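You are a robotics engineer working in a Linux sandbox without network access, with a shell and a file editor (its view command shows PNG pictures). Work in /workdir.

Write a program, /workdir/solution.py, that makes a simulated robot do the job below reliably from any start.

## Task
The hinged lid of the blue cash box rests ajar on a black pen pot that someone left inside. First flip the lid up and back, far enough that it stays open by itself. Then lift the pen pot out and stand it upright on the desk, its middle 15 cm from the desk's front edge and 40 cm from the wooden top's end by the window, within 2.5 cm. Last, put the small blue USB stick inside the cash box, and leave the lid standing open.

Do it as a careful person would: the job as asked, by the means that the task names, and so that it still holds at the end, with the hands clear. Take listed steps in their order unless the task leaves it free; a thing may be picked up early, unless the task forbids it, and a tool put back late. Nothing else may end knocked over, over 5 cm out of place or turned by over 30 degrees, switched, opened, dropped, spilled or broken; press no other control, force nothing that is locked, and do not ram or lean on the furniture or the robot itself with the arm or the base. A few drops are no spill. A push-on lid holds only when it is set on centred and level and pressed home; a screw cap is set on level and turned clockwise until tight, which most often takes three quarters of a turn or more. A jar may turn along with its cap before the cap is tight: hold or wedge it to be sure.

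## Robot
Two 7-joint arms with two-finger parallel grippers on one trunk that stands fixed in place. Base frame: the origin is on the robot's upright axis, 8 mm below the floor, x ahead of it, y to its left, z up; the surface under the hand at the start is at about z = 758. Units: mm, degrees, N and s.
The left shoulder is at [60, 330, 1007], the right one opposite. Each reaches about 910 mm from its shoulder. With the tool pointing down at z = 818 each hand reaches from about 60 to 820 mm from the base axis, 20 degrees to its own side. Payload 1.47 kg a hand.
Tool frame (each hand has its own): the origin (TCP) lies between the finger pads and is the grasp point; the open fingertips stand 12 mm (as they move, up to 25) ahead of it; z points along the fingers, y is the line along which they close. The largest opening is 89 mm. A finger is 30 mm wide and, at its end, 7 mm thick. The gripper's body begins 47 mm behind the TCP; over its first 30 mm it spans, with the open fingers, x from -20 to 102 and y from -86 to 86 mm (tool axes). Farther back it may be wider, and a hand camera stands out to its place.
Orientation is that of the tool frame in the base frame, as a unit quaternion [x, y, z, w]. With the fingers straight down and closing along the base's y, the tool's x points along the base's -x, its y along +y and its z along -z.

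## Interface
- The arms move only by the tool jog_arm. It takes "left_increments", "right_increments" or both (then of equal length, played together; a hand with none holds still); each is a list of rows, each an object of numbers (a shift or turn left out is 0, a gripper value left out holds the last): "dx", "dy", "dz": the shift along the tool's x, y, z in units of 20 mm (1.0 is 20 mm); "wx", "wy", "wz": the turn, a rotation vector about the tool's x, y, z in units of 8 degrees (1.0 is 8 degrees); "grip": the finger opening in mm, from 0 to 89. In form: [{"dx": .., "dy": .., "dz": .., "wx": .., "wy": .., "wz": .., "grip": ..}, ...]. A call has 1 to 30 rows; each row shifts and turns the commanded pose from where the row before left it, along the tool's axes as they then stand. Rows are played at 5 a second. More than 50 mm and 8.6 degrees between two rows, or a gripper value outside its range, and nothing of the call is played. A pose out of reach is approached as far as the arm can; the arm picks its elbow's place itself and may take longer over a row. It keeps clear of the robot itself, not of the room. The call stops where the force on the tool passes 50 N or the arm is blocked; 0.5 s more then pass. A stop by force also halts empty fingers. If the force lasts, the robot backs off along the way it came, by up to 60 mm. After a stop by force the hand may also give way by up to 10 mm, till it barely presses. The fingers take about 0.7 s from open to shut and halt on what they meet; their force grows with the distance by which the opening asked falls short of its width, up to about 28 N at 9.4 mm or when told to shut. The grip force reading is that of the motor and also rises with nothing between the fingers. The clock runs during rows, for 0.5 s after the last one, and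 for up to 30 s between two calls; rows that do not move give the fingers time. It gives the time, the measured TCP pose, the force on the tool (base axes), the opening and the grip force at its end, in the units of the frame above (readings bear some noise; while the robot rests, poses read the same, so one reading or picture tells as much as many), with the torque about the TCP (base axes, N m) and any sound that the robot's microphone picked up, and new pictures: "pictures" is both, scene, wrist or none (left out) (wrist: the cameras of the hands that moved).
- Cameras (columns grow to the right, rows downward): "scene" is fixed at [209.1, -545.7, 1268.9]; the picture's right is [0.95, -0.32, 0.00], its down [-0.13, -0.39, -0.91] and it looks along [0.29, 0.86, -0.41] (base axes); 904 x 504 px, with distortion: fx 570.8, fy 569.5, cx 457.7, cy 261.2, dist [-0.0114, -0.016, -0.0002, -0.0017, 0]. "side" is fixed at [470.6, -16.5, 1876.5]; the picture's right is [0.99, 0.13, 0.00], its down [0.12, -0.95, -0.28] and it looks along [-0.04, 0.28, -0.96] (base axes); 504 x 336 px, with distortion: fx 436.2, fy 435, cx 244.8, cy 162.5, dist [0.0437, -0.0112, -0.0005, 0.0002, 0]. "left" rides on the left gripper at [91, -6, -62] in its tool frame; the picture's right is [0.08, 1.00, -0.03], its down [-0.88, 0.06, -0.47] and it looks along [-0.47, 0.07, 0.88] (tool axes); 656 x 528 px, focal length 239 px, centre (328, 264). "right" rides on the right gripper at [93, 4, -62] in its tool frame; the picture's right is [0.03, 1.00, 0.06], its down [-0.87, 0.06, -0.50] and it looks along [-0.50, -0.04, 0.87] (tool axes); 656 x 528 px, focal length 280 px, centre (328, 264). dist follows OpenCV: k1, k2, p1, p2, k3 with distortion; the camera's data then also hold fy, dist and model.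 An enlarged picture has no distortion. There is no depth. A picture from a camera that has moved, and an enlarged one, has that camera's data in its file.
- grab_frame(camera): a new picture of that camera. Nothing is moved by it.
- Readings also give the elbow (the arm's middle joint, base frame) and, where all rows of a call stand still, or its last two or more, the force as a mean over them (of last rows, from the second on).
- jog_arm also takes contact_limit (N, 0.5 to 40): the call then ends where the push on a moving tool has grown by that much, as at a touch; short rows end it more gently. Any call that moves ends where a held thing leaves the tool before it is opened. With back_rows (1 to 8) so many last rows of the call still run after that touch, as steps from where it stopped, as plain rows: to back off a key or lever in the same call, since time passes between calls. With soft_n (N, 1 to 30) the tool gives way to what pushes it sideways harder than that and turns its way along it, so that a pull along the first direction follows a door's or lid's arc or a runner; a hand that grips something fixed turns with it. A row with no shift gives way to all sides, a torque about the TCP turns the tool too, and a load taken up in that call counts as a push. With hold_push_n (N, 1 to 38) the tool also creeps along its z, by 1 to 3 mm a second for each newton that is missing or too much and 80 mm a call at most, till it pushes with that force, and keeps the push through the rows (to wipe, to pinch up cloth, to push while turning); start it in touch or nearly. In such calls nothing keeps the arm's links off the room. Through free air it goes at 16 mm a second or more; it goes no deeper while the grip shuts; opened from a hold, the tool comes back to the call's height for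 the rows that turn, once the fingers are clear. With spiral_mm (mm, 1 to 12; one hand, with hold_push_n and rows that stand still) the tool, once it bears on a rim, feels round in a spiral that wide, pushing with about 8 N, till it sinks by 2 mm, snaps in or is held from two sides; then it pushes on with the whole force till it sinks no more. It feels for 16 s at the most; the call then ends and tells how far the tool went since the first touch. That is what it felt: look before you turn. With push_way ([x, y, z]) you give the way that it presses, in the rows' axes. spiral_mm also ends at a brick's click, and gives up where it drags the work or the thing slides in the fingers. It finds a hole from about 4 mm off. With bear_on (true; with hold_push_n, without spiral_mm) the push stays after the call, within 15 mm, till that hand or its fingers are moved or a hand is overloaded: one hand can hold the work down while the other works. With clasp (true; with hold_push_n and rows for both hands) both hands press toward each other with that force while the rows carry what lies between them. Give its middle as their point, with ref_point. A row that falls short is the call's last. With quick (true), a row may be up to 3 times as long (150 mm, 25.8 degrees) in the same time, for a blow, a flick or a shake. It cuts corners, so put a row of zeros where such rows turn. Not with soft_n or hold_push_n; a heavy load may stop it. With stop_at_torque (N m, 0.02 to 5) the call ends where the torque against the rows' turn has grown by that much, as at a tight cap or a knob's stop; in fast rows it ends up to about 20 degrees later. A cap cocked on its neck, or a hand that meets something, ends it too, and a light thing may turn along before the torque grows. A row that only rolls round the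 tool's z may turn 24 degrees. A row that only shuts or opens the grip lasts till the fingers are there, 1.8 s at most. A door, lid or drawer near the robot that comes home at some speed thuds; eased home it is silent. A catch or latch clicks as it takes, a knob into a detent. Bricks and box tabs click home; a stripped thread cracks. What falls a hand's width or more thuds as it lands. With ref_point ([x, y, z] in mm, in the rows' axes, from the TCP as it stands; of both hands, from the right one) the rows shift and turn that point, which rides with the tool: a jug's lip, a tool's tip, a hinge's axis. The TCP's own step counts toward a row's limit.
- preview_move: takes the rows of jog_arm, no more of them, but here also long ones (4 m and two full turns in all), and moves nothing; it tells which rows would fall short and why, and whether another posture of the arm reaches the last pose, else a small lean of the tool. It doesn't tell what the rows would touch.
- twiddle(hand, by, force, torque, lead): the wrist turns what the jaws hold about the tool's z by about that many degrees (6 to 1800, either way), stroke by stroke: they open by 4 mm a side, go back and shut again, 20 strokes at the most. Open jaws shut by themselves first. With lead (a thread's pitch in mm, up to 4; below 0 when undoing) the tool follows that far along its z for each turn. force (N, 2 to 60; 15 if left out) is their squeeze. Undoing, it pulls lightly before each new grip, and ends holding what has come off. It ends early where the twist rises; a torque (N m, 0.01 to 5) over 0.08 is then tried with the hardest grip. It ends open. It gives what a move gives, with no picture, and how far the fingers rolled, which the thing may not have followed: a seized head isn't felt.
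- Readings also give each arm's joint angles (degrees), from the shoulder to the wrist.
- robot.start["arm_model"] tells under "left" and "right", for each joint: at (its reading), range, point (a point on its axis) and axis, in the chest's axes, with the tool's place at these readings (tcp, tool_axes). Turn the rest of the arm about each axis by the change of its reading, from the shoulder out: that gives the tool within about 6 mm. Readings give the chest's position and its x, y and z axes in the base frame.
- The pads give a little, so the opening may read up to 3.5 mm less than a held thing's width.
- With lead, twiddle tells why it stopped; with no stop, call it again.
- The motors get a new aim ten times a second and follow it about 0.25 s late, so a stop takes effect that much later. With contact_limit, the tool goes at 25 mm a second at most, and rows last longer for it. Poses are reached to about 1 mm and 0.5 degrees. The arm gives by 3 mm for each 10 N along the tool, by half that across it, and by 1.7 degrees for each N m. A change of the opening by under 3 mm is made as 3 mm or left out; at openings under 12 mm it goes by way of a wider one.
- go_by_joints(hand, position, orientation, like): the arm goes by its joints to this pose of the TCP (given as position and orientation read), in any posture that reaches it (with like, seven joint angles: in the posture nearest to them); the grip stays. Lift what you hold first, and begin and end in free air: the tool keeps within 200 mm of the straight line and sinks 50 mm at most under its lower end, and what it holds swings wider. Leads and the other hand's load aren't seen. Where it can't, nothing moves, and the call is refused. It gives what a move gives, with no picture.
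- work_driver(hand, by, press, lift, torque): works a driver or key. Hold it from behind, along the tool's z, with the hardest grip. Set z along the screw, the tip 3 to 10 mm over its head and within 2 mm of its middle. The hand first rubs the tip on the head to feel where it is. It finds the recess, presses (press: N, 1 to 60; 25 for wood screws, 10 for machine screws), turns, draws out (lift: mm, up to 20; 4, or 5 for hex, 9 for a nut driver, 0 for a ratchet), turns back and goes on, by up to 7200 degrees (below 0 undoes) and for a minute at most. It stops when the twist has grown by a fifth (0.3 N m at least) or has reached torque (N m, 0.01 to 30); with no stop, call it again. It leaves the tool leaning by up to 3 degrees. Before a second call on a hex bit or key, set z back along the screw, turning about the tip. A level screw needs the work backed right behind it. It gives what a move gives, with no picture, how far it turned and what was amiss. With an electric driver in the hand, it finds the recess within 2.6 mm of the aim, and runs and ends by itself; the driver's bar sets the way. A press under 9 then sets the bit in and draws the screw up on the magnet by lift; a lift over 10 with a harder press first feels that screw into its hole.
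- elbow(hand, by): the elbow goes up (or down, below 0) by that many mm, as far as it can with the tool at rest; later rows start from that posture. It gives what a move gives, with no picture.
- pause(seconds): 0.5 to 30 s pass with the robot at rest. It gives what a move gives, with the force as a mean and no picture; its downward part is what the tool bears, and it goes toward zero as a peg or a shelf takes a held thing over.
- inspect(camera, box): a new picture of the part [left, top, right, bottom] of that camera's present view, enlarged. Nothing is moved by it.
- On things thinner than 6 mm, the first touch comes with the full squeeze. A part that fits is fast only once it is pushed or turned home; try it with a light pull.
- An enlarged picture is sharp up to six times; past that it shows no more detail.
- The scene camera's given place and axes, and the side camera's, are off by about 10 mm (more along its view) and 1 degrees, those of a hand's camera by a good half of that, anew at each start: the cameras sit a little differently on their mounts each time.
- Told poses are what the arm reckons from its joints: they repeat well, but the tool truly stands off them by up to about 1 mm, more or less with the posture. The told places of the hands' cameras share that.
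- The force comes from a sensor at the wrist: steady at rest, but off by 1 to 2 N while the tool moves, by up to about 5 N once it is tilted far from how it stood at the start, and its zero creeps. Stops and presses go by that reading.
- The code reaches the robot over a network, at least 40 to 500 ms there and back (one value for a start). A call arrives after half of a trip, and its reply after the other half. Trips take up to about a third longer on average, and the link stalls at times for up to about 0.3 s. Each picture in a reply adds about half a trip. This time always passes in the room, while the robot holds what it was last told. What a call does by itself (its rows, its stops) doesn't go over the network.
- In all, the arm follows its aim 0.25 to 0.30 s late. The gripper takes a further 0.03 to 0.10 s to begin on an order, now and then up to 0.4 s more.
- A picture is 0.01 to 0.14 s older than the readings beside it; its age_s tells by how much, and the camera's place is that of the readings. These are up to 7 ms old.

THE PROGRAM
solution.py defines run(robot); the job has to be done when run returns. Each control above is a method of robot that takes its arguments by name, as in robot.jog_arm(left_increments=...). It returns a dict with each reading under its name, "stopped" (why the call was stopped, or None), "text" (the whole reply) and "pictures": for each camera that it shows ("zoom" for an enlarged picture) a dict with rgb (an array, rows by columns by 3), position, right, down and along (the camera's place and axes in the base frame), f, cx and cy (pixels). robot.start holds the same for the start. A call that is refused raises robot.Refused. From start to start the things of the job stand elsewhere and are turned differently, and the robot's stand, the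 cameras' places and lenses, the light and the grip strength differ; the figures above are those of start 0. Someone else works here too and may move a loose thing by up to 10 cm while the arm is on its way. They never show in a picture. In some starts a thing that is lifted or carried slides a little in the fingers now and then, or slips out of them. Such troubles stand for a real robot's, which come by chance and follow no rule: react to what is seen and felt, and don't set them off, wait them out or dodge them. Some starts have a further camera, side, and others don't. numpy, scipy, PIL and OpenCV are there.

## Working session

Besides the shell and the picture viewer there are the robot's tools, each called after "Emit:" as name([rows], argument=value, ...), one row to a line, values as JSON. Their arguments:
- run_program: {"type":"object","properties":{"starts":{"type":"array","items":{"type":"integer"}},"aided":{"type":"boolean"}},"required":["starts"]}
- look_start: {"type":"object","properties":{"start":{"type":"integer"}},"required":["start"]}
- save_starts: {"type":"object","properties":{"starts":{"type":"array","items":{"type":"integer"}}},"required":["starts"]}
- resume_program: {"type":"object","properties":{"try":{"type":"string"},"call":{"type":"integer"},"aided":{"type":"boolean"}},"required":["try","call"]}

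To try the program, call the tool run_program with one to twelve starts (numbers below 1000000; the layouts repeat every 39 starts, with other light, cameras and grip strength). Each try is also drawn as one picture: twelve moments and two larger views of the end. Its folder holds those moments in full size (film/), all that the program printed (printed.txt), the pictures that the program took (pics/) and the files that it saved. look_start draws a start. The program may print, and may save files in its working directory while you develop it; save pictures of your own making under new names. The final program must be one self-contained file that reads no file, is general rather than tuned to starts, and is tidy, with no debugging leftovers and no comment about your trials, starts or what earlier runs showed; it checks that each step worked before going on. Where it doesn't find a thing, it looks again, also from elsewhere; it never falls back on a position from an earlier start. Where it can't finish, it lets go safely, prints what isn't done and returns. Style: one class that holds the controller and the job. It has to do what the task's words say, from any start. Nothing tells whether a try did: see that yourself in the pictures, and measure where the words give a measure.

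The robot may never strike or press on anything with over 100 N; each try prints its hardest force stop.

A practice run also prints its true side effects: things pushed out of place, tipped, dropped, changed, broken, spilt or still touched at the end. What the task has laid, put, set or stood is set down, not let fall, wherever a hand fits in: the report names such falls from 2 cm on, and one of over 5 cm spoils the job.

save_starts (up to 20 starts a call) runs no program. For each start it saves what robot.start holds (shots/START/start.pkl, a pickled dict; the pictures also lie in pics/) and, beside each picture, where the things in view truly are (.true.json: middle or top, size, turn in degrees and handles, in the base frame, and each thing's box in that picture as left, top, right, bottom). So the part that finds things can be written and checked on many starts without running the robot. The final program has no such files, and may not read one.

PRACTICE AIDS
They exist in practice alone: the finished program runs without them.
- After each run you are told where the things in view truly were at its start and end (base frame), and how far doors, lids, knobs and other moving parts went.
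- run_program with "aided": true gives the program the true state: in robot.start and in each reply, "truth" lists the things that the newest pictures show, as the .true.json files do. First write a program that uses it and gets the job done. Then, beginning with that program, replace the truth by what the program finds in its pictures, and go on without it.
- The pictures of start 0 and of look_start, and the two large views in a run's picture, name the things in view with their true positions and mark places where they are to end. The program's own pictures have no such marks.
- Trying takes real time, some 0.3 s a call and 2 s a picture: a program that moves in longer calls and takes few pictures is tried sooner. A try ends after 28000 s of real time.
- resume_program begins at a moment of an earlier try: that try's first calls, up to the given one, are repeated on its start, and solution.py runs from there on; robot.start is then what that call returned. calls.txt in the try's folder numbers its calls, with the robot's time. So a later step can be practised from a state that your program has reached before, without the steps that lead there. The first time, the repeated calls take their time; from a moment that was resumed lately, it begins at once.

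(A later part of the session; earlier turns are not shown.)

Emit:
run_program(starts=[148,1014,1016,1018,1020,1022,1024,1026,1028,1030,1032,1034], aided=true)

```text
start 148: the program ran to its end; ended at 233 s after 102 calls; force stops 0; side effects: none; picture: runs/028_start148/film.png
truly, at the start (base frame, mm): cash box lid middle [430.0, 64.0, 848.0], turned to 19.0 degrees (shut 0.0, open 105.0); pen pot middle [383.0, 68.0, 800.0], turned -96.0 degrees; left desk end top [563.0, 501.0, 744.0], turned -95.0 degrees; usb stick middle [296.0, -262.0, 748.0], turned -114.0 degrees; cash box top [421.0, 65.0, 748.0], turned -96.0 degrees; cash box key middle [316.0, 75.0, 776.0], turned to 0.0 degrees (shut 0.0, open 90.0); cash box middle [421.0, 65.0, 770.0], turned -96.0 degrees; invoice bottom sheet middle [627.0, -125.0, 744.0], its own corners [[522.0, -51.0, 744.0], [522.0, -199.0, 744.0], [732.0, -199.0, 744.0], [732.0, -51.0, 744.0]], 100% lying open; invoice top sheet middle [630.0, -121.0, 744.0], its own corners [[527.0, -45.0, 744.0], [523.0, -193.0, 744.0], [733.0, -198.0, 744.0], [737.0, -50.0, 744.0]], 100% lying open
truly, at the end (base frame, mm): cash box lid middle [550.0, 51.0, 878.0], turned to 105.0 degrees (shut 0.0, open 105.0); pen pot middle [431.0, 366.0, 796.0], turned -92.0 degrees; left desk end top [563.0, 501.0, 744.0], turned -95.0 degrees; usb stick middle [410.0, 43.0, 752.0], turned -96.0 degrees; cash box top [421.0, 65.0, 748.0], turned -96.0 degrees; grey stapler lever middle [372.0, -610.0, 787.0], turned to -0.0 degrees (shut 0.0, open 10.0); grey stapler tray middle [376.0, -611.0, 770.0], slid to 0.2 (shut 0.0, open 82.0); order form bottom sheet middle [607.0, -314.0, 744.0], its own corners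 [[511.0, -228.0, 744.0], [493.0, -375.0, 744.0], [702.0, -400.0, 744.0], [720.0, -254.0, 744.0]], 100% lying open; grey stapler middle [364.0, -608.0, 760.0], turned -103.0 degrees; order form top sheet middle [610.0, -310.0, 744.0], its own corners [[517.0, -222.0, 744.0], [495.0, -368.0, 744.0], [703.0, -399.0, 744.0], [725.0, -253.0, 744.0]], 100% lying open; delivery note middle [599.0, -510.0, 744.0], its own corners [[494.0, -437.0, 744.0], [495.0, -585.0, 744.0], [705.0, -583.0, 744.0], [704.0, -435.0, 744.0]], 100% lying open; cash box key middle [316.0, 75.0, 777.0], turned to 0.0 degrees (shut 0.0, open 90.0); cash box middle [421.0, 65.0, 770.0], turned -96.0 degrees
truly, parts that move: cash box lid turns from 0 (shut) to 105 (open) degrees: 19 at the start, 19 to 105 on the way, 105 at the end; cash box key turns from 0 (shut) to 90 (open) degrees: 0 at the start, 0 to 0 on the way, 0 at the end; grey stapler lever turns from 0 (shut) to 10 (open) degrees: -0 at the start, -0 to -0 on the way, -0 at the end; grey stapler magazine turns from 0 (shut) to 6 (open) degrees: 0 at the start, 0 to 0 on the way, 0 at the end; grey stapler tray slides from 0 (shut) to 82 (open) mm: 0.2 at the start, 0.2 to 0.2 on the way, 0.2 at the end; grey stapler release button slides from 0 (shut) to 3 (open) mm: -0 at the start, -0 to -0 on the way, -0 at the end
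Done: the lid stands open, the pen pot is on its place, the stick is in the box.

start 1014: the program ran to its end; ended at 213 s after 101 calls; force stops 0; side effects: none; picture: runs/028_start1014/film.png
truly, at the start (base frame, mm): cash box lid middle [483.0, 39.0, 862.0], turned to 19.3 degrees (shut 0.0, open 105.0); pen pot middle [434.0, 40.0, 815.0], turned -92.0 degrees; left desk end top [612.0, 483.0, 758.0], turned -95.0 degrees; usb stick middle [327.0, -16.0, 763.0], turned 21.0 degrees; cash box top [473.0, 39.0, 762.0], turned -92.0 degrees; cash box middle [473.0, 39.0, 784.0], turned -92.0 degrees; cash box key middle [367.0, 42.0, 791.0], turned to 0.0 degrees (shut 0.0, open 90.0); invoice bottom sheet middle [672.0, -144.0, 758.0], its own corners [[567.0, -69.0, 758.0], [566.0, -217.0, 758.0], [776.0, -218.0, 758.0], [777.0, -70.0, 758.0]], 100% lying open; invoice top sheet middle [675.0, -140.0, 758.0], its own corners [[572.0, -63.0, 758.0], [568.0, -211.0, 758.0], [777.0, -217.0, 758.0], [782.0, -69.0, 758.0]], 100% lying open
truly, at the end (base frame, mm): cash box lid middle [603.0, 35.0, 892.0], turned to 105.0 degrees (shut 0.0, open 105.0); pen pot middle [484.0, 343.0, 811.0], turned -91.0 degrees; left desk end top [612.0, 483.0, 758.0], turned -95.0 degrees; usb stick middle [463.0, 23.0, 767.0], turned 89.0 degrees; cash box top [473.0, 39.0, 762.0], turned -92.0 degrees; grey stapler lever middle [409.0, -617.0, 802.0], turned to -0.0 degrees (shut 0.0, open 10.0); grey stapler middle [402.0, -616.0, 774.0], turned -103.0 degrees; order form bottom sheet middle [651.0, -333.0, 758.0], its own corners [[556.0, -246.0, 758.0], [537.0, -393.0, 758.0], [745.0, -419.0, 758.0], [764.0, -273.0, 758.0]], 100%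 lying open; cash box middle [473.0, 39.0, 784.0], turned -92.0 degrees; cash box key middle [367.0, 42.0, 791.0], turned to 0.0 degrees (shut 0.0, open 90.0); order form top sheet middle [654.0, -329.0, 758.0], its own corners [[562.0, -240.0, 758.0], [539.0, -386.0, 758.0], [746.0, -418.0, 758.0], [769.0, -272.0, 758.0]], 100% lying open; delivery note middle [642.0, -529.0, 758.0], its own corners [[537.0, -455.0, 758.0], [537.0, -603.0, 758.0], [747.0, -602.0, 758.0], [747.0, -454.0, 758.0]], 100% lying open
truly, parts that move: cash box lid turns from 0 (shut) to 105 (open) degrees: 19.3 at the start, 19.3 to 105 on the way, 105 at the end; cash box key turns from 0 (shut) to 90 (open) degrees: 0 at the start, 0 to 0 on the way, 0 at the end; grey stapler lever turns from 0 (shut) to 10 (open) degrees: -0 at the start, -0 to -0 on the way, -0 at the end; grey stapler magazine turns from 0 (shut) to 6 (open) degrees: 0 at the start, 0 to 0 on the way, 0 at the end; grey stapler tray slides from 0 (shut) to 82 (open) mm: 0.2 at the start, 0.2 to 0.2 on the way, 0.2 at the end; drawer key turns from 0 (shut) to 90 (open) degrees: 0 at the start, 0 to 0 on the way, 0 at the end; top drawer slides from 0 (shut) to 350 (open) mm: 0 at the start, 0 to 0 on the way, 0 at the end
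Done: the lid stands open, the pen pot is on its place, the stick is in the box.

start 1016: the program ran to its end; ended at 209 s after 102 calls; force stops 0; side effects: none; picture: runs/028_start1016/film.png
truly, at the start (base frame, mm): cash box lid middle [462.0, 39.0, 850.0], turned to 14.2 degrees (shut 0.0, open 105.0); pen pot middle [423.0, 42.0, 804.0], turned -94.0 degrees; left desk end top [584.0, 470.0, 752.0], turned -94.0 degrees; usb stick middle [357.0, -380.0, 757.0], turned 142.0 degrees; cash box top [457.0, 40.0, 756.0], turned -94.0 degrees; cash box key middle [351.0, 47.0, 785.0], turned to 0.0 degrees (shut 0.0, open 90.0); cash box middle [457.0, 40.0, 779.0], turned -94.0 degrees
truly, at the end (base frame, mm): cash box lid middle [586.0, 31.0, 886.0], turned to 105.0 degrees (shut 0.0, open 105.0); pen pot middle [451.0, 335.0, 800.0], turned -94.0 degrees; left desk end top [584.0, 470.0, 752.0], turned -94.0 degrees; usb stick middle [447.0, 20.0, 761.0], turned 86.0 degrees; cash box top [457.0, 40.0, 756.0], turned -94.0 degrees; order form bottom sheet middle [631.0, -345.0, 752.0], its own corners [[535.0, -259.0, 752.0], [518.0, -406.0, 752.0], [726.0, -431.0, 752.0], [744.0, -284.0, 752.0]], 100% lying open; cash box key middle [351.0, 47.0, 785.0], turned to 0.0 degrees (shut 0.0, open 90.0); order form top sheet middle [634.0, -341.0, 753.0], its own corners [[541.0, -253.0, 753.0], [519.0, -399.0, 753.0], [727.0, -430.0, 753.0], [748.0, -283.0, 753.0]], 100% lying open; grey stapler lever middle [333.0, -663.0, 796.0], turned to -0.0 degrees (shut 0.0, open 10.0); cash box middle [457.0, 40.0, 779.0], turned -94.0 degrees; grey stapler middle [328.0, -656.0, 768.0], turned -145.0 degrees; delivery note middle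 [624.0, -541.0, 752.0], its own corners [[518.0, -468.0, 752.0], [520.0, -616.0, 752.0], [730.0, -614.0, 753.0], [728.0, -466.0, 752.0]], 100% lying open
truly, parts that move: cash box lid turns from 0 (shut) to 105 (open) degrees: 14.2 at the start, 14.2 to 105 on the way, 105 at the end; cash box key turns from 0 (shut) to 90 (open) degrees: 0 at the start, 0 to 0 on the way, 0 at the end; grey stapler release button slides from 0 (shut) to 3 (open) mm: -0 at the start, -0 to -0 on the way, -0 at the end; grey stapler lever turns from 0 (shut) to 10 (open) degrees: -0 at the start, -0 to -0 on the way, -0 at the end; grey stapler magazine turns from 0 (shut) to 6 (open) degrees: 0 at the start, 0 to 0 on the way, 0 at the end; drawer key turns from 0 (shut) to 90 (open) degrees: 0 at the start, 0 to 0 on the way, 0 at the end; top drawer slides from 0 (shut) to 350 (open) mm: 0 at the start, 0 to 0 on the way, 0 at the end
Done: the lid stands open, the pen pot is on its place, the stick is in the box.

start 1018: the program ran to its end; ended at 239 s after 121 calls; force stops 0; side effects: none; picture: runs/028_start1018/film.png
truly, at the start (base frame, mm): cash box lid middle [491.0, 87.0, 859.0], turned to 19.4 degrees (shut 0.0, open 105.0); pen pot middle [442.0, 97.0, 812.0], turned -102.0 degrees; left desk end top [601.0, 527.0, 755.0], turned -91.0 degrees; usb stick middle [482.0, -338.0, 759.0], turned -136.0 degrees; cash box key middle [378.0, 110.0, 788.0], turned to 0.0 degrees (shut 0.0, open 90.0); cash box middle [481.0, 89.0, 781.0], turned -102.0 degrees
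truly, at the end (base frame, mm): cash box lid middle [608.0, 62.0, 889.0], turned to 105.0 degrees (shut 0.0, open 105.0); pen pot middle [480.0, 382.0, 808.0], turned -101.0 degrees; left desk end top [601.0, 527.0, 755.0], turned -91.0 degrees; usb stick middle [468.0, 71.0, 763.0], turned -102.0 degrees; cash box top [481.0, 89.0, 759.0], turned -102.0 degrees; cash box key middle [378.0, 110.0, 788.0], turned to 0.0 degrees (shut 0.0, open 90.0); grey stapler lever middle [416.0, -671.0, 799.0], turned to -0.0 degrees (shut 0.0, open 10.0); cash box middle [481.0, 89.0, 782.0], turned -102.0 degrees; grey stapler middle [410.0, -666.0, 771.0], turned -129.0 degrees
truly, parts that move: cash box lid turns from 0 (shut) to 105 (open) degrees: 19.4 at the start, 19.4 to 105 on the way, 105 at the end; cash box key turns from 0 (shut) to 90 (open) degrees: 0 at the start, 0 to 0 on the way, 0 at the end; grey stapler release button slides from 0 (shut) to 3 (open) mm: -0 at the start, -0 to -0 on the way, -0 at the end; grey stapler lever turns from 0 (shut) to 10 (open) degrees: -0 at the start, -0 to -0 on the way, -0 at the end; grey stapler magazine turns from 0 (shut) to 6 (open) degrees: 0 at the start, 0 to 0 on the way, 0 at the end; drawer key turns from 0 (shut) to 90 (open) degrees: 0 at the start, 0 to 0 on the way, 0 at the end; top drawer slides from 0 (shut) to 350 (open) mm: 0 at the start, 0 to 0 on the way, 0 at the end
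Done: the lid stands open, the pen pot is on its place, the stick is in the box.

start 1020: the program ran to its end; ended at 209 s after 101 calls; force stops 0; side effects: none; picture: runs/028_start1020/film.png
truly, at the start (base frame, mm): cash box lid middle [388.0, 133.0, 837.0], turned to 13.3 degrees (shut 0.0, open 105.0); pen pot middle [352.0, 127.0, 792.0], turned -80.0 degrees; left desk end top [452.0, 578.0, 741.0], turned -86.0 degrees; usb stick middle [415.0, -218.0, 745.0], turned -150.0 degrees; cash box top [383.0, 132.0, 745.0], turned -79.0 degrees; cash box key middle [279.0, 113.0, 774.0], turned to 0.0 degrees (shut 0.0, open 90.0); cash box middle [383.0, 132.0, 767.0], turned -79.0 degrees
truly, at the end (base frame, mm): cash box lid middle [510.0, 156.0, 875.0], turned to 105.0 degrees (shut 0.0, open 105.0); pen pot middle [343.0, 422.0, 788.0], turned -81.0 degrees; left desk end top [452.0, 578.0, 741.0], turned -86.0 degrees; usb stick middle [376.0, 113.0, 749.0], turned -79.0 degrees; cash box top [383.0, 132.0, 745.0], turned -79.0 degrees; grey stapler lever middle [399.0, -600.0, 785.0], turned to -0.0 degrees (shut 0.0, open 10.0); grey stapler middle [391.0, -600.0, 757.0], turned -88.0 degrees; cash box middle [383.0, 132.0, 768.0], turned -79.0 degrees; delivery note middle [645.0, -415.0, 741.0], its own corners [[529.0, -360.0, 741.0], [553.0, -506.0, 741.0], [760.0, -471.0, 741.0], [736.0, -325.0, 741.0]], 100% lying open; cash box key middle [279.0, 113.0, 774.0], turned to 0.0 degrees (shut 0.0, open 90.0); order form bottom sheet middle [621.0, -221.0, 741.0], its own corners [[514.0, -150.0, 741.0], [519.0, -298.0, 741.0], [729.0, -291.0, 741.0], [724.0, -143.0, 741.0]], 100% lying open; order form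 top sheet middle [624.0, -216.0, 741.0], its own corners [[518.0, -143.0, 742.0], [520.0, -291.0, 741.0], [730.0, -290.0, 741.0], [728.0, -142.0, 741.0]], 100% lying open
truly, parts that move: cash box lid turns from 0 (shut) to 105 (open) degrees: 13.3 at the start, 13.3 to 105 on the way, 105 at the end; cash box key turns from 0 (shut) to 90 (open) degrees: 0 at the start, 0 to 0 on the way, 0 at the end; grey stapler lever turns from 0 (shut) to 10 (open) degrees: -0 at the start, -0 to -0 on the way, -0 at the end; grey stapler magazine turns from 0 (shut) to 6 (open) degrees: 0 at the start, 0 to 0 on the way, 0 at the end; grey stapler tray slides from 0 (shut) to 82 (open) mm: 0.2 at the start, 0.2 to 0.2 on the way, 0.2 at the end; top drawer slides from 0 (shut) to 350 (open) mm: 0 at the start, 0 to 0 on the way, 0 at the end
Done: the lid stands open, the pen pot is on its place, the stick is in the box.

start 1022: the program ran to its end; ended at 217 s after 113 calls; force stops 0; side effects: none; picture: runs/028_start1022/film.png
truly, at the start (base frame, mm): cash box lid middle [456.0, 73.0, 837.0], turned to 10.5 degrees (shut 0.0, open 105.0); pen pot middle [418.0, 70.0, 794.0], turned -85.0 degrees; left desk end top [560.0, 513.0, 745.0], turned -89.0 degrees; usb stick middle [353.0, -310.0, 749.0], turned 8.0 degrees; cash box key middle [348.0, 63.0, 778.0], turned to 0.0 degrees (shut 0.0, open 90.0); cash box middle [453.0, 73.0, 771.0], turned -84.0 degrees
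truly, at the end (base frame, mm): cash box lid middle [582.0, 86.0, 879.0], turned to 105.0 degrees (shut 0.0, open 105.0); pen pot middle [443.0, 366.0, 790.0], turned -85.0 degrees; left desk end top [560.0, 513.0, 745.0], turned -89.0 degrees; usb stick middle [447.0, 52.0, 753.0], turned 96.0 degrees; cash box top [453.0, 73.0, 749.0], turned -84.0 degrees; cash box middle [453.0, 73.0, 771.0], turned -84.0 degrees; cash box key middle [348.0, 63.0, 778.0], turned to 0.0 degrees (shut 0.0, open 90.0); grey stapler lever middle [471.0, -677.0, 789.0], turned to -0.0 degrees (shut 0.0, open 10.0); grey stapler magazine middle [463.0, -670.0, 776.0], turned to 0.0 degrees (shut 0.0, open 6.0); grey stapler tray middle [473.0, -680.0, 772.0], slid to 0.2 (shut 0.0, open 82.0); order form bottom sheet middle [675.0, -295.0, 745.0], its own corners [[573.0, -217.0, 745.0], [568.0, -365.0, 745.0], [778.0, -372.0, 745.0], [783.0, -224.0, 745.0]], 100% lying open; grey stapler middle [465.0, -672.0, 761.0], turned -134.0 degrees; order form top sheet middle [678.0, -291.0, 745.0], its own corners [[578.0, -211.0, 745.0], [569.0, -358.0, 745.0], [779.0, -371.0, 745.0], [788.0, -223.0, 745.0]], 100% lying open
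truly, parts that move: cash box lid turns from 0 (shut) to 105 (open) degrees: 10.5 at the start, 10.5 to 105 on the way, 105 at the end; cash box key turns from 0 (shut) to 90 (open) degrees: 0 at the start, 0 to 0 on the way, 0 at the end; grey stapler lever turns from 0 (shut) to 10 (open) degrees: -0 at the start, -0 to -0 on the way, -0 at the end; grey stapler magazine turns from 0 (shut) to 6 (open) degrees: 0 at the start, 0 to 0 on the way, 0 at the end; grey stapler tray slides from 0 (shut) to 82 (open) mm: 0.2 at the start, 0.2 to 0.2 on the way, 0.2 at the end; drawer key turns from 0 (shut) to 90 (open) degrees: 0 at the start, 0 to 0 on the way, 0 at the end; top drawer slides from 0 (shut) to 350 (open) mm: 0 at the start, 0 to 0 on the way, 0 at the end
Done: the lid stands open, the pen pot is on its place, the stick is in the box.

start 1024: the program ran to its end; ended at 215 s after 101 calls; force stops 0; side effects: none; picture: runs/028_start1024/film.png
truly, at the start (base frame, mm): cash box lid middle [508.0, 30.0, 845.0], turned to 18.2 degrees (shut 0.0, open 105.0); pen pot middle [465.0, 27.0, 797.0], turned -85.0 degrees; left desk end top [633.0, 477.0, 742.0], turned -93.0 degrees; usb stick middle [475.0, -363.0, 747.0], turned -62.0 degrees; cash box top [499.0, 29.0, 746.0], turned -85.0 degrees; cash box key middle [394.0, 21.0, 775.0], turned to 0.0 degrees (shut 0.0, open 90.0); cash box middle [499.0, 29.0, 769.0], turned -85.0 degrees
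truly, at the end (base frame, mm): cash box lid middle [628.0, 40.0, 876.0], turned to 105.0 degrees (shut 0.0, open 105.0); pen pot middle [502.0, 342.0, 793.0], turned -83.0 degrees; left desk end top [633.0, 477.0, 742.0], turned -93.0 degrees; usb stick middle [492.0, 9.0, 751.0], turned -85.0 degrees; cash box top [499.0, 29.0, 746.0], turned -85.0 degrees; cash box middle [499.0, 29.0, 769.0], turned -85.0 degrees; cash box key middle [394.0, 21.0, 775.0], turned to 0.0 degrees (shut 0.0, open 90.0); grey stapler lever middle [478.0, -702.0, 786.0], turned to -0.0 degrees (shut 0.0, open 10.0); grey stapler magazine middle [467.0, -701.0, 774.0], turned to 0.0 degrees (shut 0.0, open 6.0); order form bottom sheet middle [692.0, -337.0, 742.0], its own corners [[595.0, -252.0, 742.0], [580.0, -399.0, 742.0], [789.0, -421.0, 742.0], [804.0, -274.0, 742.0]], 100% lying open
truly, parts that move: cash box lid turns from 0 (shut) to 105 (open) degrees: 18.2 at the start, 18.2 to 105 on the way, 105 at the end; cash box key turns from 0 (shut) to 90 (open) degrees: 0 at the start, 0 to 0 on the way, 0 at the end; grey stapler lever turns from 0 (shut) to 10 (open) degrees: -0 at the start, -0 to -0 on the way, -0 at the end; grey stapler magazine turns from 0 (shut) to 6 (open) degrees: 0 at the start, 0 to 0 on the way, 0 at the end; drawer key turns from 0 (shut) to 90 (open) degrees: 0 at the start, 0 to 0 on the way, 0 at the end; top drawer slides from 0 (shut) to 350 (open) mm: 0 at the start, 0 to 0 on the way, 0 at the end; grey stapler tray slides from 0 (shut) to 82 (open) mm: 0.2 at the start, 0.2 to 0.2 on the way, 0.2 at the end; grey stapler release button slides from 0 (shut) to 3 (open) mm: -0 at the start, -0 to -0 on the way, -0 at the end
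Done: the lid stands open, the pen pot is on its place, the stick is in the box.

start 1026: the program ran to its end; ended at 215 s after 102 calls; force stops 0; side effects: none; picture: runs/028_start1026/film.png
truly, at the start (base frame, mm): cash box lid middle [463.0, -61.0, 850.0], turned to 12.4 degrees (shut 0.0, open 105.0); pen pot middle [425.0, -52.0, 806.0], turned -103.0 degrees; left desk end top [613.0, 372.0, 755.0], turned -96.0 degrees; usb stick middle [416.0, -301.0, 760.0], turned -109.0 degrees; cash box key middle [357.0, -33.0, 788.0], turned to 0.0 degrees (shut 0.0, open 90.0); cash box middle [458.0, -60.0, 782.0], turned -105.0 degrees
truly, at the end (base frame, mm): cash box lid middle [584.0, -93.0, 889.0], turned to 105.0 degrees (shut 0.0, open 105.0); pen pot middle [478.0, 239.0, 802.0], turned -102.0 degrees; left desk end top [613.0, 372.0, 755.0], turned -96.0 degrees; usb stick middle [445.0, -78.0, 764.0], turned -104.0 degrees; cash box top [458.0, -60.0, 759.0], turned -105.0 degrees; cash box key middle [357.0, -33.0, 788.0], turned to 0.0 degrees (shut 0.0, open 90.0); order form bottom sheet middle [641.0, -443.0, 756.0], its own corners [[547.0, -355.0, 756.0], [526.0, -502.0, 756.0], [734.0, -531.0, 756.0], [755.0, -385.0, 756.0]], 100% lying open; order form top sheet middle [644.0, -440.0, 756.0], its own corners [[553.0, -349.0, 756.0], [528.0, -495.0, 756.0], [735.0, -530.0, 756.0], [760.0, -384.0, 756.0]], 100% lying open; cash box middle [458.0, -60.0, 782.0], turned -105.0 degrees; grey stapler lever middle [358.0, -692.0, 799.0], turned to -0.0 degrees (shut 0.0, open 10.0); invoice bottom sheet middle [664.0, -255.0, 756.0], its own corners [[560.0, -179.0, 756.0], [558.0, -327.0, 756.0], [768.0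, -331.0, 756.0], [770.0, -183.0, 756.0]], 100% lying open
truly, parts that move: cash box lid turns from 0 (shut) to 105 (open) degrees: 12.4 at the start, 12.4 to 105 on the way, 105 at the end; cash box key turns from 0 (shut) to 90 (open) degrees: 0 at the start, 0 to 0 on the way, 0 at the end; grey stapler release button slides from 0 (shut) to 3 (open) mm: -0 at the start, -0 to -0 on the way, -0 at the end; grey stapler lever turns from 0 (shut) to 10 (open) degrees: -0 at the start, -0 to -0 on the way, -0 at the end; grey stapler magazine turns from 0 (shut) to 6 (open) degrees: 0 at the start, 0 to 0 on the way, 0 at the end; grey stapler tray slides from 0 (shut) to 82 (open) mm: 0.2 at the start, 0.2 to 0.2 on the way, 0.2 at the end
Done: the lid stands open, the pen pot is on its place, the stick is in the box.

start 1028: the program ran to its end; ended at 246 s after 120 calls; force stops 0; side effects: none; picture: runs/028_start1028/film.png
truly, at the start (base frame, mm): cash box lid middle [385.0, -83.0, 844.0], turned to 15.8 degrees (shut 0.0, open 105.0); pen pot middle [346.0, -81.0, 797.0], turned -94.0 degrees; left desk end top [486.0, 360.0, 744.0], turned -91.0 degrees; usb stick middle [397.0, -380.0, 749.0], turned -168.0 degrees; cash box top [377.0, -83.0, 748.0], turned -94.0 degrees; cash box key middle [272.0, -76.0, 777.0], turned to 0.0 degrees (shut 0.0, open 90.0); cash box middle [377.0, -83.0, 771.0], turned -94.0 degrees
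truly, at the end (base frame, mm): cash box lid middle [507.0, -91.0, 878.0], turned to 105.0 degrees (shut 0.0, open 105.0); pen pot middle [363.0, 217.0, 793.0], turned -94.0 degrees; left desk end top [486.0, 360.0, 744.0], turned -91.0 degrees; usb stick middle [367.0, -103.0, 753.0], turned -94.0 degrees; cash box top [377.0, -83.0, 748.0], turned -94.0 degrees; order form bottom sheet middle [573.0, -451.0, 744.0], its own corners [[474.0, -370.0, 744.0], [464.0, -518.0, 744.0], [673.0, -532.0, 744.0], [683.0, -385.0, 744.0]], 100% lying open; order form top sheet middle [577.0, -447.0, 745.0], its own corners [[479.0, -364.0, 745.0], [465.0, -511.0, 745.0], [674.0, -531.0, 745.0], [688.0, -384.0, 745.0]], 100% lying open; invoice bottom sheet middle [583.0, -261.0, 744.0], its own corners [[474.0, -193.0, 744.0], [482.0, -341.0, 744.0], [692.0, -330.0, 744.0], [684.0, -182.0, 744.0]], 100% lying open; invoice top sheet middle [586.0, -258.0, 745.0], its own corners [[479.0, -187.0, 745.0], [483.0, -334.0, 745.0], [693.0, -329.0, 745.0], [689.0, -181.0, 745.0]], 100% lying open; cash box key middle [272.0, -76.0, 777.0], turned to 0.0 degrees (shut 0.0, open 90.0); cash box middle [377.0, -83.0, 771.0], turned -94.0 degrees
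truly, parts that move: cash box lid turns from 0 (shut) to 105 (open) degrees: 15.8 at the start, 15.8 to 105 on the way, 105 at the end; cash box key turns from 0 (shut) to 90 (open) degrees: 0 at the start, 0 to 0 on the way, 0 at the end; grey stapler lever turns from 0 (shut) to 10 (open) degrees: -0 at the start, -0 to -0 on the way, -0 at the end; grey stapler tray slides from 0 (shut) to 82 (open) mm: 0.2 at the start, 0.2 to 0.2 on the way, 0.2 at the end; grey stapler magazine turns from 0 (shut) to 6 (open) degrees: 0 at the start, 0 to 0 on the way, 0 at the end; top drawer slides from 0 (shut) to 350 (open) mm: 0 at the start, 0 to 0 on the way, 0 at the end
Done: the lid stands open, the pen pot is on its place, the stick is in the box.

start 1030: the program ran to its end; ended at 275 s after 138 calls; force stops 0; side effects: none; picture: runs/028_start1030/film.png
truly, at the start (base frame, mm): cash box lid middle [511.0, 41.0, 841.0], turned to 12.7 degrees (shut 0.0, open 105.0); pen pot middle [471.0, 41.0, 797.0], turned -89.0 degrees; left desk end top [596.0, 488.0, 746.0], turned -89.0 degrees; usb stick middle [462.0, -191.0, 750.0], turned 166.0 degrees; cash box key middle [401.0, 40.0, 779.0], turned to 0.0 degrees (shut 0.0, open 90.0); cash box middle [506.0, 41.0, 772.0], turned -89.0 degrees
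truly, at the end (base frame, mm): cash box lid middle [637.0, 43.0, 880.0], turned to 105.0 degrees (shut 0.0, open 105.0); pen pot middle [478.0, 341.0, 793.0], turned -88.0 degrees; left desk end top [596.0, 488.0, 746.0], turned -89.0 degrees; usb stick middle [498.0, 22.0, 754.0], turned -90.0 degrees; cash box top [506.0, 41.0, 750.0], turned -89.0 degrees; cash box key middle [401.0, 40.0, 779.0], turned to 0.0 degrees (shut 0.0, open 90.0); cash box middle [506.0, 41.0, 773.0], turned -89.0 degrees; grey stapler lever middle [447.0, -705.0, 790.0], turned to -0.0 degrees (shut 0.0, open 10.0)
truly, parts that move: cash box lid turns from 0 (shut) to 105 (open) degrees: 12.7 at the start, 12.7 to 105 on the way, 105 at the end; cash box key turns from 0 (shut) to 90 (open) degrees: 0 at the start, 0 to 0 on the way, 0 at the end; grey stapler release button slides from 0 (shut) to 3 (open) mm: -0 at the start, -0 to -0 on the way, -0 at the end; grey stapler lever turns from 0 (shut) to 10 (open) degrees: -0 at the start, -0 to -0 on the way, -0 at the end; grey stapler magazine turns from 0 (shut) to 6 (open) degrees: 0 at the start, 0 to 0 on the way, 0 at the end; drawer key turns from 0 (shut) to 90 (open) degrees: 0 at the start, 0 to 0 on the way, 0 at the end; top drawer slides from 0 (shut) to 350 (open) mm: 0 at the start, 0 to 0 on the way, 0 at the end
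Done: the lid stands open, the pen pot is on its place, the stick is in the box.

start 1032: the program ran to its end; ended at 183 s after 101 calls; force stops 0; side effects: none; picture: runs/028_start1032/film.png
truly, at the start (base frame, mm): cash box lid middle [492.0, -22.0, 863.0], turned to 20.3 degrees (shut 0.0, open 105.0); pen pot middle [448.0, -24.0, 814.0], turned -87.0 degrees; left desk end top [615.0, 418.0, 758.0], turned -93.0 degrees; usb stick middle [539.0, -401.0, 762.0], turned 81.0 degrees; cash box top [481.0, -22.0, 762.0], turned -87.0 degrees; cash box key middle [376.0, -27.0, 790.0], turned to 0.0 degrees (shut 0.0, open 90.0); cash box middle [481.0, -22.0, 784.0], turned -87.0 degrees
truly, at the end (base frame, mm): cash box lid middle [611.0, -17.0, 892.0], turned to 105.0 degrees (shut 0.0, open 105.0); pen pot middle [488.0, 278.0, 810.0], turned -87.0 degrees; left desk end top [615.0, 418.0, 758.0], turned -93.0 degrees; usb stick middle [472.0, -45.0, 766.0], turned 93.0 degrees; cash box top [481.0, -22.0, 762.0], turned -87.0 degrees; cash box middle [481.0, -22.0, 784.0], turned -87.0 degrees; cash box key middle [376.0, -27.0, 791.0], turned to 0.0 degrees (shut 0.0, open 90.0); order form bottom sheet middle [683.0, -395.0, 758.0], its own corners [[585.0, -312.0, 758.0], [572.0, -459.0, 758.0], [781.0, -479.0, 758.0], [795.0, -331.0, 758.0]], 100% lying open; order form top sheet middle [686.0, -392.0, 758.0], its own corners [[591.0, -306.0, 758.0], [573.0, -453.0, 758.0], [782.0, -477.0, 758.0], [799.0, -330.0, 758.0]], 100% lying open; grey stapler lever middle [383.0, -712.0, 801.0], turned to -0.0 degrees (shut 0.0, open 10.0)
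truly, parts that move: cash box lid turns from 0 (shut) to 105 (open) degrees: 20.3 at the start, 20.3 to 105 on the way, 105 at the end; cash box key turns from 0 (shut) to 90 (open) degrees: 0 at the start, 0 to 0 on the way, 0 at the end; grey stapler lever turns from 0 (shut) to 10 (open) degrees: -0 at the start, -0 to -0 on the way, -0 at the end; drawer key turns from 0 (shut) to 90 (open) degrees: 0 at the start, 0 to 0 on the way, 0 at the end; desk lamp switch slides from 0 (shut) to 2 (open) mm: -0 at the start, -0 to -0 on the way, -0 at the end; top drawer slides from 0 (shut) to 350 (open) mm: 0 at the start, 0 to 0 on the way, 0 at the end; grey stapler tray slides from 0 (shut) to 82 (open) mm: 0.2 at the start, 0.2 to 0.2 on the way, 0.2 at the end; grey stapler magazine turns from 0 (shut) to 6 (open) degrees: 0 at the start, 0 to 0 on the way, 0 at the end
Done: the lid stands open, the pen pot is on its place, the stick is in the box.

start 1034: the program ran to its end; ended at 209 s after 101 calls; force stops 0; side effects: none; picture: runs/028_start1034/film.png
truly, at the start (base frame, mm): cash box lid middle [455.0, -30.0, 854.0], turned to 18.8 degrees (shut 0.0, open 105.0); pen pot middle [412.0, -35.0, 805.0], turned -84.0 degrees; left desk end top [498.0, 435.0, 750.0], turned -84.0 degrees; usb stick middle [443.0, -212.0, 755.0], turned 124.0 degrees; cash box key middle [341.0, -42.0, 783.0], turned to 0.0 degrees (shut 0.0, open 90.0); cash box middle [446.0, -31.0, 776.0], turned -84.0 degrees
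truly, at the end (base frame, mm): cash box lid middle [575.0, -17.0, 884.0], turned to 105.0 degrees (shut 0.0, open 105.0); pen pot middle [396.0, 275.0, 801.0], turned -84.0 degrees; left desk end top [498.0, 435.0, 750.0], turned -84.0 degrees; usb stick middle [439.0, -53.0, 759.0], turned 96.0 degrees; cash box top [446.0, -31.0, 754.0], turned -84.0 degrees; cash box key middle [341.0, -42.0, 783.0], turned to 0.0 degrees (shut 0.0, open 90.0); cash box middle [446.0, -31.0, 776.0], turned -84.0 degrees; grey stapler lever middle [445.0, -702.0, 794.0], turned to -0.0 degrees (shut 0.0, open 10.0)
truly, parts that move: cash box lid turns from 0 (shut) to 105 (open) degrees: 18.8 at the start, 18.8 to 105 on the way, 105 at the end; cash box key turns from 0 (shut) to 90 (open) degrees: 0 at the start, 0 to 0 on the way, 0 at the end; grey stapler release button slides from 0 (shut) to 3 (open) mm: -0 at the start, -0 to -0 on the way, -0 at the end; grey stapler lever turns from 0 (shut) to 10 (open) degrees: -0 at the start, -0 to -0 on the way, -0 at the end; grey stapler magazine turns from 0 (shut) to 6 (open) degrees: 0 at the start, 0 to 0 on the way, 0 at the end; grey stapler tray slides from 0 (shut) to 82 (open) mm: 0.2 at the start, 0.2 to 0.2 on the way, 0.2 at the end
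Done: the lid stands open, the pen pot is on its place, the stick is in the box.
```

```bash
cd /workdir && python3 summ.py runs/028_*
```

```text
1014 : z+5.0 box(-2,-1,19) goal(4,-6) stick(-5,-2,0)220/10 pot(1,-1,0,-4,0)67/10150 set_down+ pot(1,-1,2,-13,0)77/9300 stick(-5,1,0)230/46/15 set_down+ stick(3,-1,-1)61/270/19 stick(3,-0,-1)65/270/20 pot(1,-1,2,-8,0)76/9800 | ez 1155.0 J4 155.0 F 1
1016 : z-2.5 box(-0,1,15) goal(-2,3) stick(0,-0,-1)189/6 pot(-0,1,2,0,0)67/9650 set_down+ pot(-1,1,3,-3,0)80/9300 stick(0,-1,-1)231/0/10 set_down+ stick(2,-0,1)31/249/23 stick(2,-1,1)31/244/24 pot(-1,1,3,-3,0)80/9300 | ez 1217.0 J4 162.0 F 3
1018 : z+1.1 box(-1,0,19) goal(2,-0) stick(-1,-1,0)178/0 pot(2,0,0,-4,0)67/10150 set_down+ pot(0,-0,2,-3,0)80/10300 stick(-1,0,-1)216/0/18 grip_stick-FAIL stick(1,0,-1)229/0/20 stick(0,0,-1)216/0/19 set_down+ stick(1,-0,-1)37/246/23 stick(1,0,-0)30/245/23 pot(0,-0,2,-3,0)79/10300 | ez 1222.0 J4 143.0 F 1
1020 : z+1.1 box(-2,0,14) goal(1,-1) stick(-1,-2,0)162/4 pot(-1,-0,0,-2,0)67/9150 set_down+ pot(0,-0,2,-2,0)77/9050 stick(0,-0,-0)196/25/18 set_down+ stick(-0,1,1)54/220/22 stick(0,2,-1)54/225/21 pot(0,-0,2,-2,0)77/9050 | ez 1185.0 J4 168.0 F 1
1022 : z-0.9 box(-0,0,11) goal(1,2) stick(2,2,-2)185/4 pot(1,1,0,-2,0)71/8900 grip_pot-FAIL pot(2,1,0,-4,0)65/8650 set_down+ pot(1,-0,2,-8,0)78/8300 stick(1,1,-2)235/13/13 set_down+ stick(2,-2,-1)83/231/27 stick(2,-3,4)69/229/26 pot(1,-0,2,-3,0)78/8800 | ez 1168.0 J4 165.0 F 2
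1024 : z-0.3 box(-0,1,18) goal(-1,5) stick(-2,0,-1)207/7 pot(0,1,2,-4,0)66/9650 set_down+ pot(0,0,3,-6,0)80/9550 stick(-0,1,-0)226/0/17 set_down+ stick(0,1,-1)54/223/28 stick(0,1,-1)55/227/27 pot(0,0,3,-6,0)81/9550 | ez 1224.0 J4 151.0 F 2
1026 : z+2.3 box(-2,0,13) goal(1,0) stick(-1,-0,1)241/1 pot(1,1,0,-2,0)70/9150 set_down+ pot(-0,0,2,-2,0)81/9050 stick(-0,-0,1)297/39/30 set_down+ stick(0,0,-1)42/233/32 stick(1,0,-2)46/240/31 pot(1,0,2,-2,0)81/9050 | ez 1214.0 J4 167.0 F 1
1028 : z+0.3 box(-1,-1,16) goal(-1,1) stick(1,-1,0)186/7 pot(0,-0,1,-3,0)70/9400 set_down+ pot(-0,-0,2,-4,0)80/9300 stick(0,-0,-1)211/9/15 grip_stick-FAIL stick(0,-1,-1)193/11/9 stick(0,-1,-0)207/8/15 set_down+ stick(1,-1,-2)67/213/25 stick(1,0,-0)70/219/23 pot(-0,-0,2,-4,0)80/9300 | ez 1219.0 J4 164.0 F 2
1030 : z+1.5 box(-1,0,13) goal(-1,2) stick(1,-2,-1)196/8 pot(-2,1,0,-5,0)64/8900 set_down+ pot(-0,1,2,-4,0)76/9050 stick(1,-1,-0)213/54/8 grip_stick-FAIL stick(2,-1,-0)233/56/22 stick(2,-2,-1)224/61/9 #98SLIP set_down-FAIL stick(1,-1,-1)217/57/9 set_down+ stick(-1,-1,-1)25/269/22 stick(-1,-1,-1)17/274/21 pot(-0,1,2,-8,0)76/8550 | ez 1177.0 J4 151.0 F 1
1032 : z+1.4 box(-2,0,21) goal(1,-1) stick(2,1,-0)231/2 pot(-0,0,0,-1,0)70/10400 set_down+ pot(0,-1,2,-4,0)78/10050 stick(2,-1,-0)250/8/23 set_down+ stick(2,0,0)56/228/29 stick(3,-1,2)49/235/27 pot(-1,-1,2,-7,0)78/9800 | ez 1225.0 J4 159.0 F 2
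1034 : z+1.7 box(-1,-0,19) goal(3,-1) stick(1,-0,-0)214/9 pot(-0,1,1,-3,0)68/9900 set_down+ pot(0,-1,2,-4,0)78/9800 stick(2,-0,0)209/56/13 set_down+ stick(2,-2,-3)88/236/21 stick(2,-2,-3)100/234/19 pot(0,1,2,-4,0)78/9800 | ez 1184.0 J4 160.0 F 2
148 : z+0.2 box(-1,1,19) goal(-1,3) stick(-2,-1,-0)161/11 pot(0,1,2,-1,0)69/10400 set_down+ pot(-0,1,3,-4,0)80/10050 stick(-1,-1,-0)190/61/21 set_down+ stick(-0,-1,0)51/211/23 stick(-0,-1,0)54/208/22 pot(-0,1,3,-4,0)79/10050 | ez 1222.0 J4 174.0 F 1
```

```bash
cd /workdir && for s in 1022 1018 1028 1030; do echo == $s; grep -E "^< (detect_standing_pot|detect_stick|grip_|set_down)" runs/028_start$s/log.txt | sed -E "s/'(radius|inside).*//" | cut -c1-90; done; grep -A8 "^> grip_pot" runs/028_start1022/log.txt | cut -c1-250 | head -12; grep -B3 -A8 "left the tool" runs/028_start1030/log.txt | cut -c1-260
```

```text
== 1022
< detect_stick {'place': [354.29, -307.62], 'yaw': 6.1, 
< detect_standing_pot {'place': [418.56, 71.11], 
< grip_pot False ERR  cpu 0.0
< detect_standing_pot {'place': [454.0, 18.8], 
< grip_pot True ERR  cpu 0.0
< set_down True ERR  cpu 0.0
< detect_standing_pot {'place': [443.57, 365.54], 
< detect_stick {'place': [353.7, -309.14], 'yaw': 6.29, 
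< grip_stick True ERR  cpu 0.0
< set_down True ERR  cpu 0.0
< detect_stick {'place': [449.03, 53.71], 'yaw': -85.04, 
< detect_stick {'place': [449.65, 54.3], 'yaw': -80.42, 
< detect_standing_pot {'place': [443.57, 365.54], 
== 1018
< detect_stick {'place': [481.88, -336.11], 'yaw': 44.42, 
< detect_standing_pot {'place': [444.98, 97.37], 
< grip_pot True ERR  cpu 0.0
< set_down True ERR  cpu 0.0
< detect_standing_pot {'place': [480.01, 381.51], 
< detect_stick {'place': [482.98, -337.64], 'yaw': 42.94, 
< grip_stick False ERR  cpu 0.0
< detect_stick {'place': [534.85, -273.87], 'yaw': 44.03, 
< detect_stick {'place': [535.16, -273.47], 'yaw': 44.24, 
< grip_stick True ERR  cpu 0.0
< set_down True ERR  cpu 0.0
< detect_stick {'place': [467.62, 70.37], 'yaw': 77.42, 
< detect_stick {'place': [468.08, 70.17], 'yaw': 77.47, 
< detect_standing_pot {'place': [480.01, 381.51], 
== 1028
< detect_stick {'place': [396.18, -379.38], 'yaw': 12.24, 
< detect_standing_pot {'place': [346.11, -81.02], 
< grip_pot True ERR  cpu 0.0
< set_down True ERR  cpu 0.0
< detect_standing_pot {'place': [362.84, 216.87], 
< detect_stick {'place': [396.64, -379.65], 'yaw': 11.32, 
< grip_stick False ERR  cpu 0.0
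< detect_stick {'place': [364.73, -430.94], 'yaw': 11.1, 
< detect_stick {'place': [364.84, -431.35], 'yaw': 11.63, 
< grip_stick True ERR  cpu 0.0
< set_down True ERR  cpu 0.0
< detect_stick {'place': [366.21, -103.95], 'yaw': 84.53, 
< detect_stick {'place': [366.99, -103.97], 'yaw': 85.8, 
< detect_standing_pot {'place': [362.84, 216.87], 
== 1030
< detect_stick {'place': [461.71, -188.74], 'yaw': -15.29, 
< detect_standing_pot {'place': [469.38, 41.84], 
< grip_pot True ERR  cpu 0.0
< set_down True ERR  cpu 0.0
< detect_standing_pot {'place': [477.89, 341.57], 
< detect_stick {'place': [461.27, -189.59], 'yaw': -14.24, 
< grip_stick False ERR  cpu 0.0
< detect_stick {'place': [544.21, -148.87], 'yaw': -15.41, 
< detect_stick {'place': [544.01, -147.8], 'yaw': -15.62, 
< grip_stick True ERR  cpu 0.0
< set_down False ERR  cpu 0.0
< detect_stick {'place': [457.84, -143.66], 'yaw': -22.6, 
< grip_stick True ERR  cpu 0.0
< set_down True ERR  cpu 0.0
< detect_stick {'place': [496.61, 22.56], 'yaw': 89.11, 
< detect_stick {'place': [496.73, 23.32], 'yaw': 89.12, 
< detect_standing_pot {'place': [477.89, 341.57], 
> grip_pot
 #51 j l 7  t 98.3 [383.2  67.9 899.2] F [ 0.   0.  -0.2] w 88.8 J [  7  -6  32 134   4  51 -48] ez 1303  
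 #52 j l 1  t 99.7 [384.8  67.6 899.1] F [0.  0.  0.1] w 36.0 J [  7  -6  32 134   4  51 -48] ez 1303  
 #53 j l 2 6 t 102.9 [383.9  67.1 834.5] F [-0.1  0.1  0.1] w 36.0 J [  7   3  32 138  -2  39 -43] ez 1297  
 #54 j l 2  t 104.3 [383.9  67.  834.5] F [0.  0.1 0.1] w 0.0 J [  7   3  32 138  -2  39 -43] ez 1297  
 #55 j l 2  t 105.8 [383.9  67.  834.5] F [ 0.   0.1 -0.1] w 36.0 J [  7   3  32 138  -2  39 -43] ez 1297  
 #56 j l 3  t 107.0 [383.5  68.3 898.7] F [ 0.2  0.1 -0.3] w 36.0 J [  7  -6  31 135   4  51 -48] ez 1303  
< grip_pot False ERR  cpu 0.0
 #57 j l 12  t 110.1 [ 373.5   68.  1024.5] F [-0.2  0.1  0.1] w 36.0 J [  12  -15   25  122    6   72 -110] ez 1302  
--
> grip_pot
 #63 j l 7  t 119.2 [417.5  14.6 896.6] F [0.2 0.2 0. ] w 88.8 J [  5   8  38 121  -6  53 -39] ez 1292  
 #97 j r 2  t 192.5 [ 543.8 -148.2  770.6] F [0.4 0.1 0.6] w 17.0 J [ 41  28 -22 118  17  37  24] ez 1244  
< grip_stick True ERR  cpu 0.0
> carry
 #98 j r 30  t 195.1 [ 457.9 -148.3  845.8] F [0.5 0.3 0.6] w 0.0 J [ 48   5 -23 134   2  42  21] ez 1295 stopped in row 11 (right hand): the held thing left the tool; the commanded pose is now the measured one 
> set_down
 #99 j r 2  t 196.4 [ 458.1 -148.3  846. ] F [0.5 0.3 0.6] w 20.0 J [ 48   5 -23 134   2  42  21] ez 1295  
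 #100 j r 5  t 198.1 [ 458.  -148.4  896.3] F [0.7 0.3 0.8] w 20.0 J [ 48  -1 -23 130  -1  51  24] ez 1301  
< set_down False ERR  cpu 0.0
< carry False ERR  cpu 0.0
 #101 j r 22  t 203.2 [ 448.2 -148.8 1027.1] F [0.5 0.3 0.6] w 20.0 J [  59  -12  -31  117   -6   72 -115] ez 1303  
 #102 j r 3  t 205.1 [ 448.2 -148.8 1027. ] F [0.6 0.3 0.5] w 88.8 J [  59  -12  -31  117   -6   72 -115] ez 1303  
  view 22 right [ 448.2 -148.8 1027.   -35.2    0.1    0.1]
```

```bash
cd /workdir && cat cover.py; cat mk2.py; cat b2.txt; ls b*.txt; nproc
```

```text
import job,numpy as np,time
from types import SimpleNamespace as NS
J=job.CashBoxJob(NS(start={})); J.desk_z=750; J.box=np.array([560,0,0,105,1.]); J.pot=NS(place=np.array([460,300]),radius=42,rim_z=850); J.reachable=lambda *a:True
def ok(x,y,yaw,inside):
    J.stick=NS(place=np.array([560+x,y],float),yaw=yaw,inside=inside); g=J.plan_stowing('right',set()); return '.' if g is None else 'E' if g.key[0] else 'x'
t=time.time()
for name,f in dict(side_front=lambda d:(-130,-117.5-d,0,False),side_back=lambda d:(-30,-117.5-d,0,False),front=lambda d:(-161.5-d,-70,90,False),in_side=lambda d:(-100,-116+d,0,True),in_front=lambda d:(-160+d,-50,90,True),in_back=lambda d:(-9-d,-40,90,True)).items():
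    o=[]
    for gap in (0,8,18):
        r=''
        for a in range(0,180,15):
            d=gap+29*abs(np.sin(np.radians(a)))+9*abs(np.cos(np.radians(a))); x,y,b,i=f(d); r+=ok(x,y,a+b,i)
        o.append(r)
    print('%-11s'%name,*o,flush=True)
print(time.time()-t)
"""python3 mk2.py BODYFILE : dev solution that surveys, opens the lid and runs the body"""
import sys
pre='''
def run(robot):
    Dev.V=[]; s=Dev(Spy(robot)); L=s.robot.log; T=s.robot.T
    try:
        s.survey(); s.open_lid()
'''+''.join('        '+l for l in open(sys.argv[1]))+'''
    except Exception: print(traceback.format_exc())
    pickle.dump(Dev.V,open('views.pkl','wb'))
'''
open('solution.py','w').write(open('job.py').read()+open('tail.py').read()+pre)
rng=np.random.default_rng(int(time.time())); h='left'; near=s.box_middle()
for i in range(5):
    vs=s.look_around(h,near); u=T['pen pot']; print(s.to_box(np.array(u['centre'])).round(),u['tilt'],end=' | ')
    if u['tilt']>3:
        s.look_around(h,np.array(u['centre'][:2])); print('CALL',s.robot.n); break
    s.pot=s.detect_pot(vs,near)
    if not s.grip_pot(h): continue
    a=s.pose(h); y0=s.to_box(a[:3])[1]; z=s.pot.rim_z-3-s.floor_under(s.pot.place)+s.desk_z+72
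    P=lambda y: np.r_[s.from_box([-140,y,0])[:2],z,a[3:]]
    s.move(h,[at_height(a,z),P(0)],22)
    y=rng.uniform(70,185); rows=s.rows(h,[P(y+25)],22); rows[max(0,len(rows)-2)]['grip']=40.; s.play(h,rows); print('drop %.0f'%y,end=' -> ')
    s.move(h,[shifted(s.pose(h),(0,0,50))]); near=P(y)[:2]+(35,0)
b.txt
b1.txt
b2.txt
b3.txt
2
```

```bash
cd /workdir && sed -i 's/rim_z=850/height=100,standing=True/' cover.py && python3 cover.py
```

```text
side_front  E..xxxxxxx.E EExxxxxxxxEE EExxxxxxxxEE
side_back   ...xxxxxxx.. ..xxxxxxxx.. EExxxxxxxx..
front       ...xxxxxxx.. ..xxxxxxxxx. .Exxxxxxxxxx
in_side     ..xxxxxxxxxE ..xxxxxxxxxx xxxxxxxxxxxE
in_front    E.xxxxxxxxx. Exxxxxxxxxxx xxxxxxxxxxxx
in_back     ..xxxxxxxxx. .xxxxxxxxxxx .xxxxxxxxxxx
98.86610102653503
```

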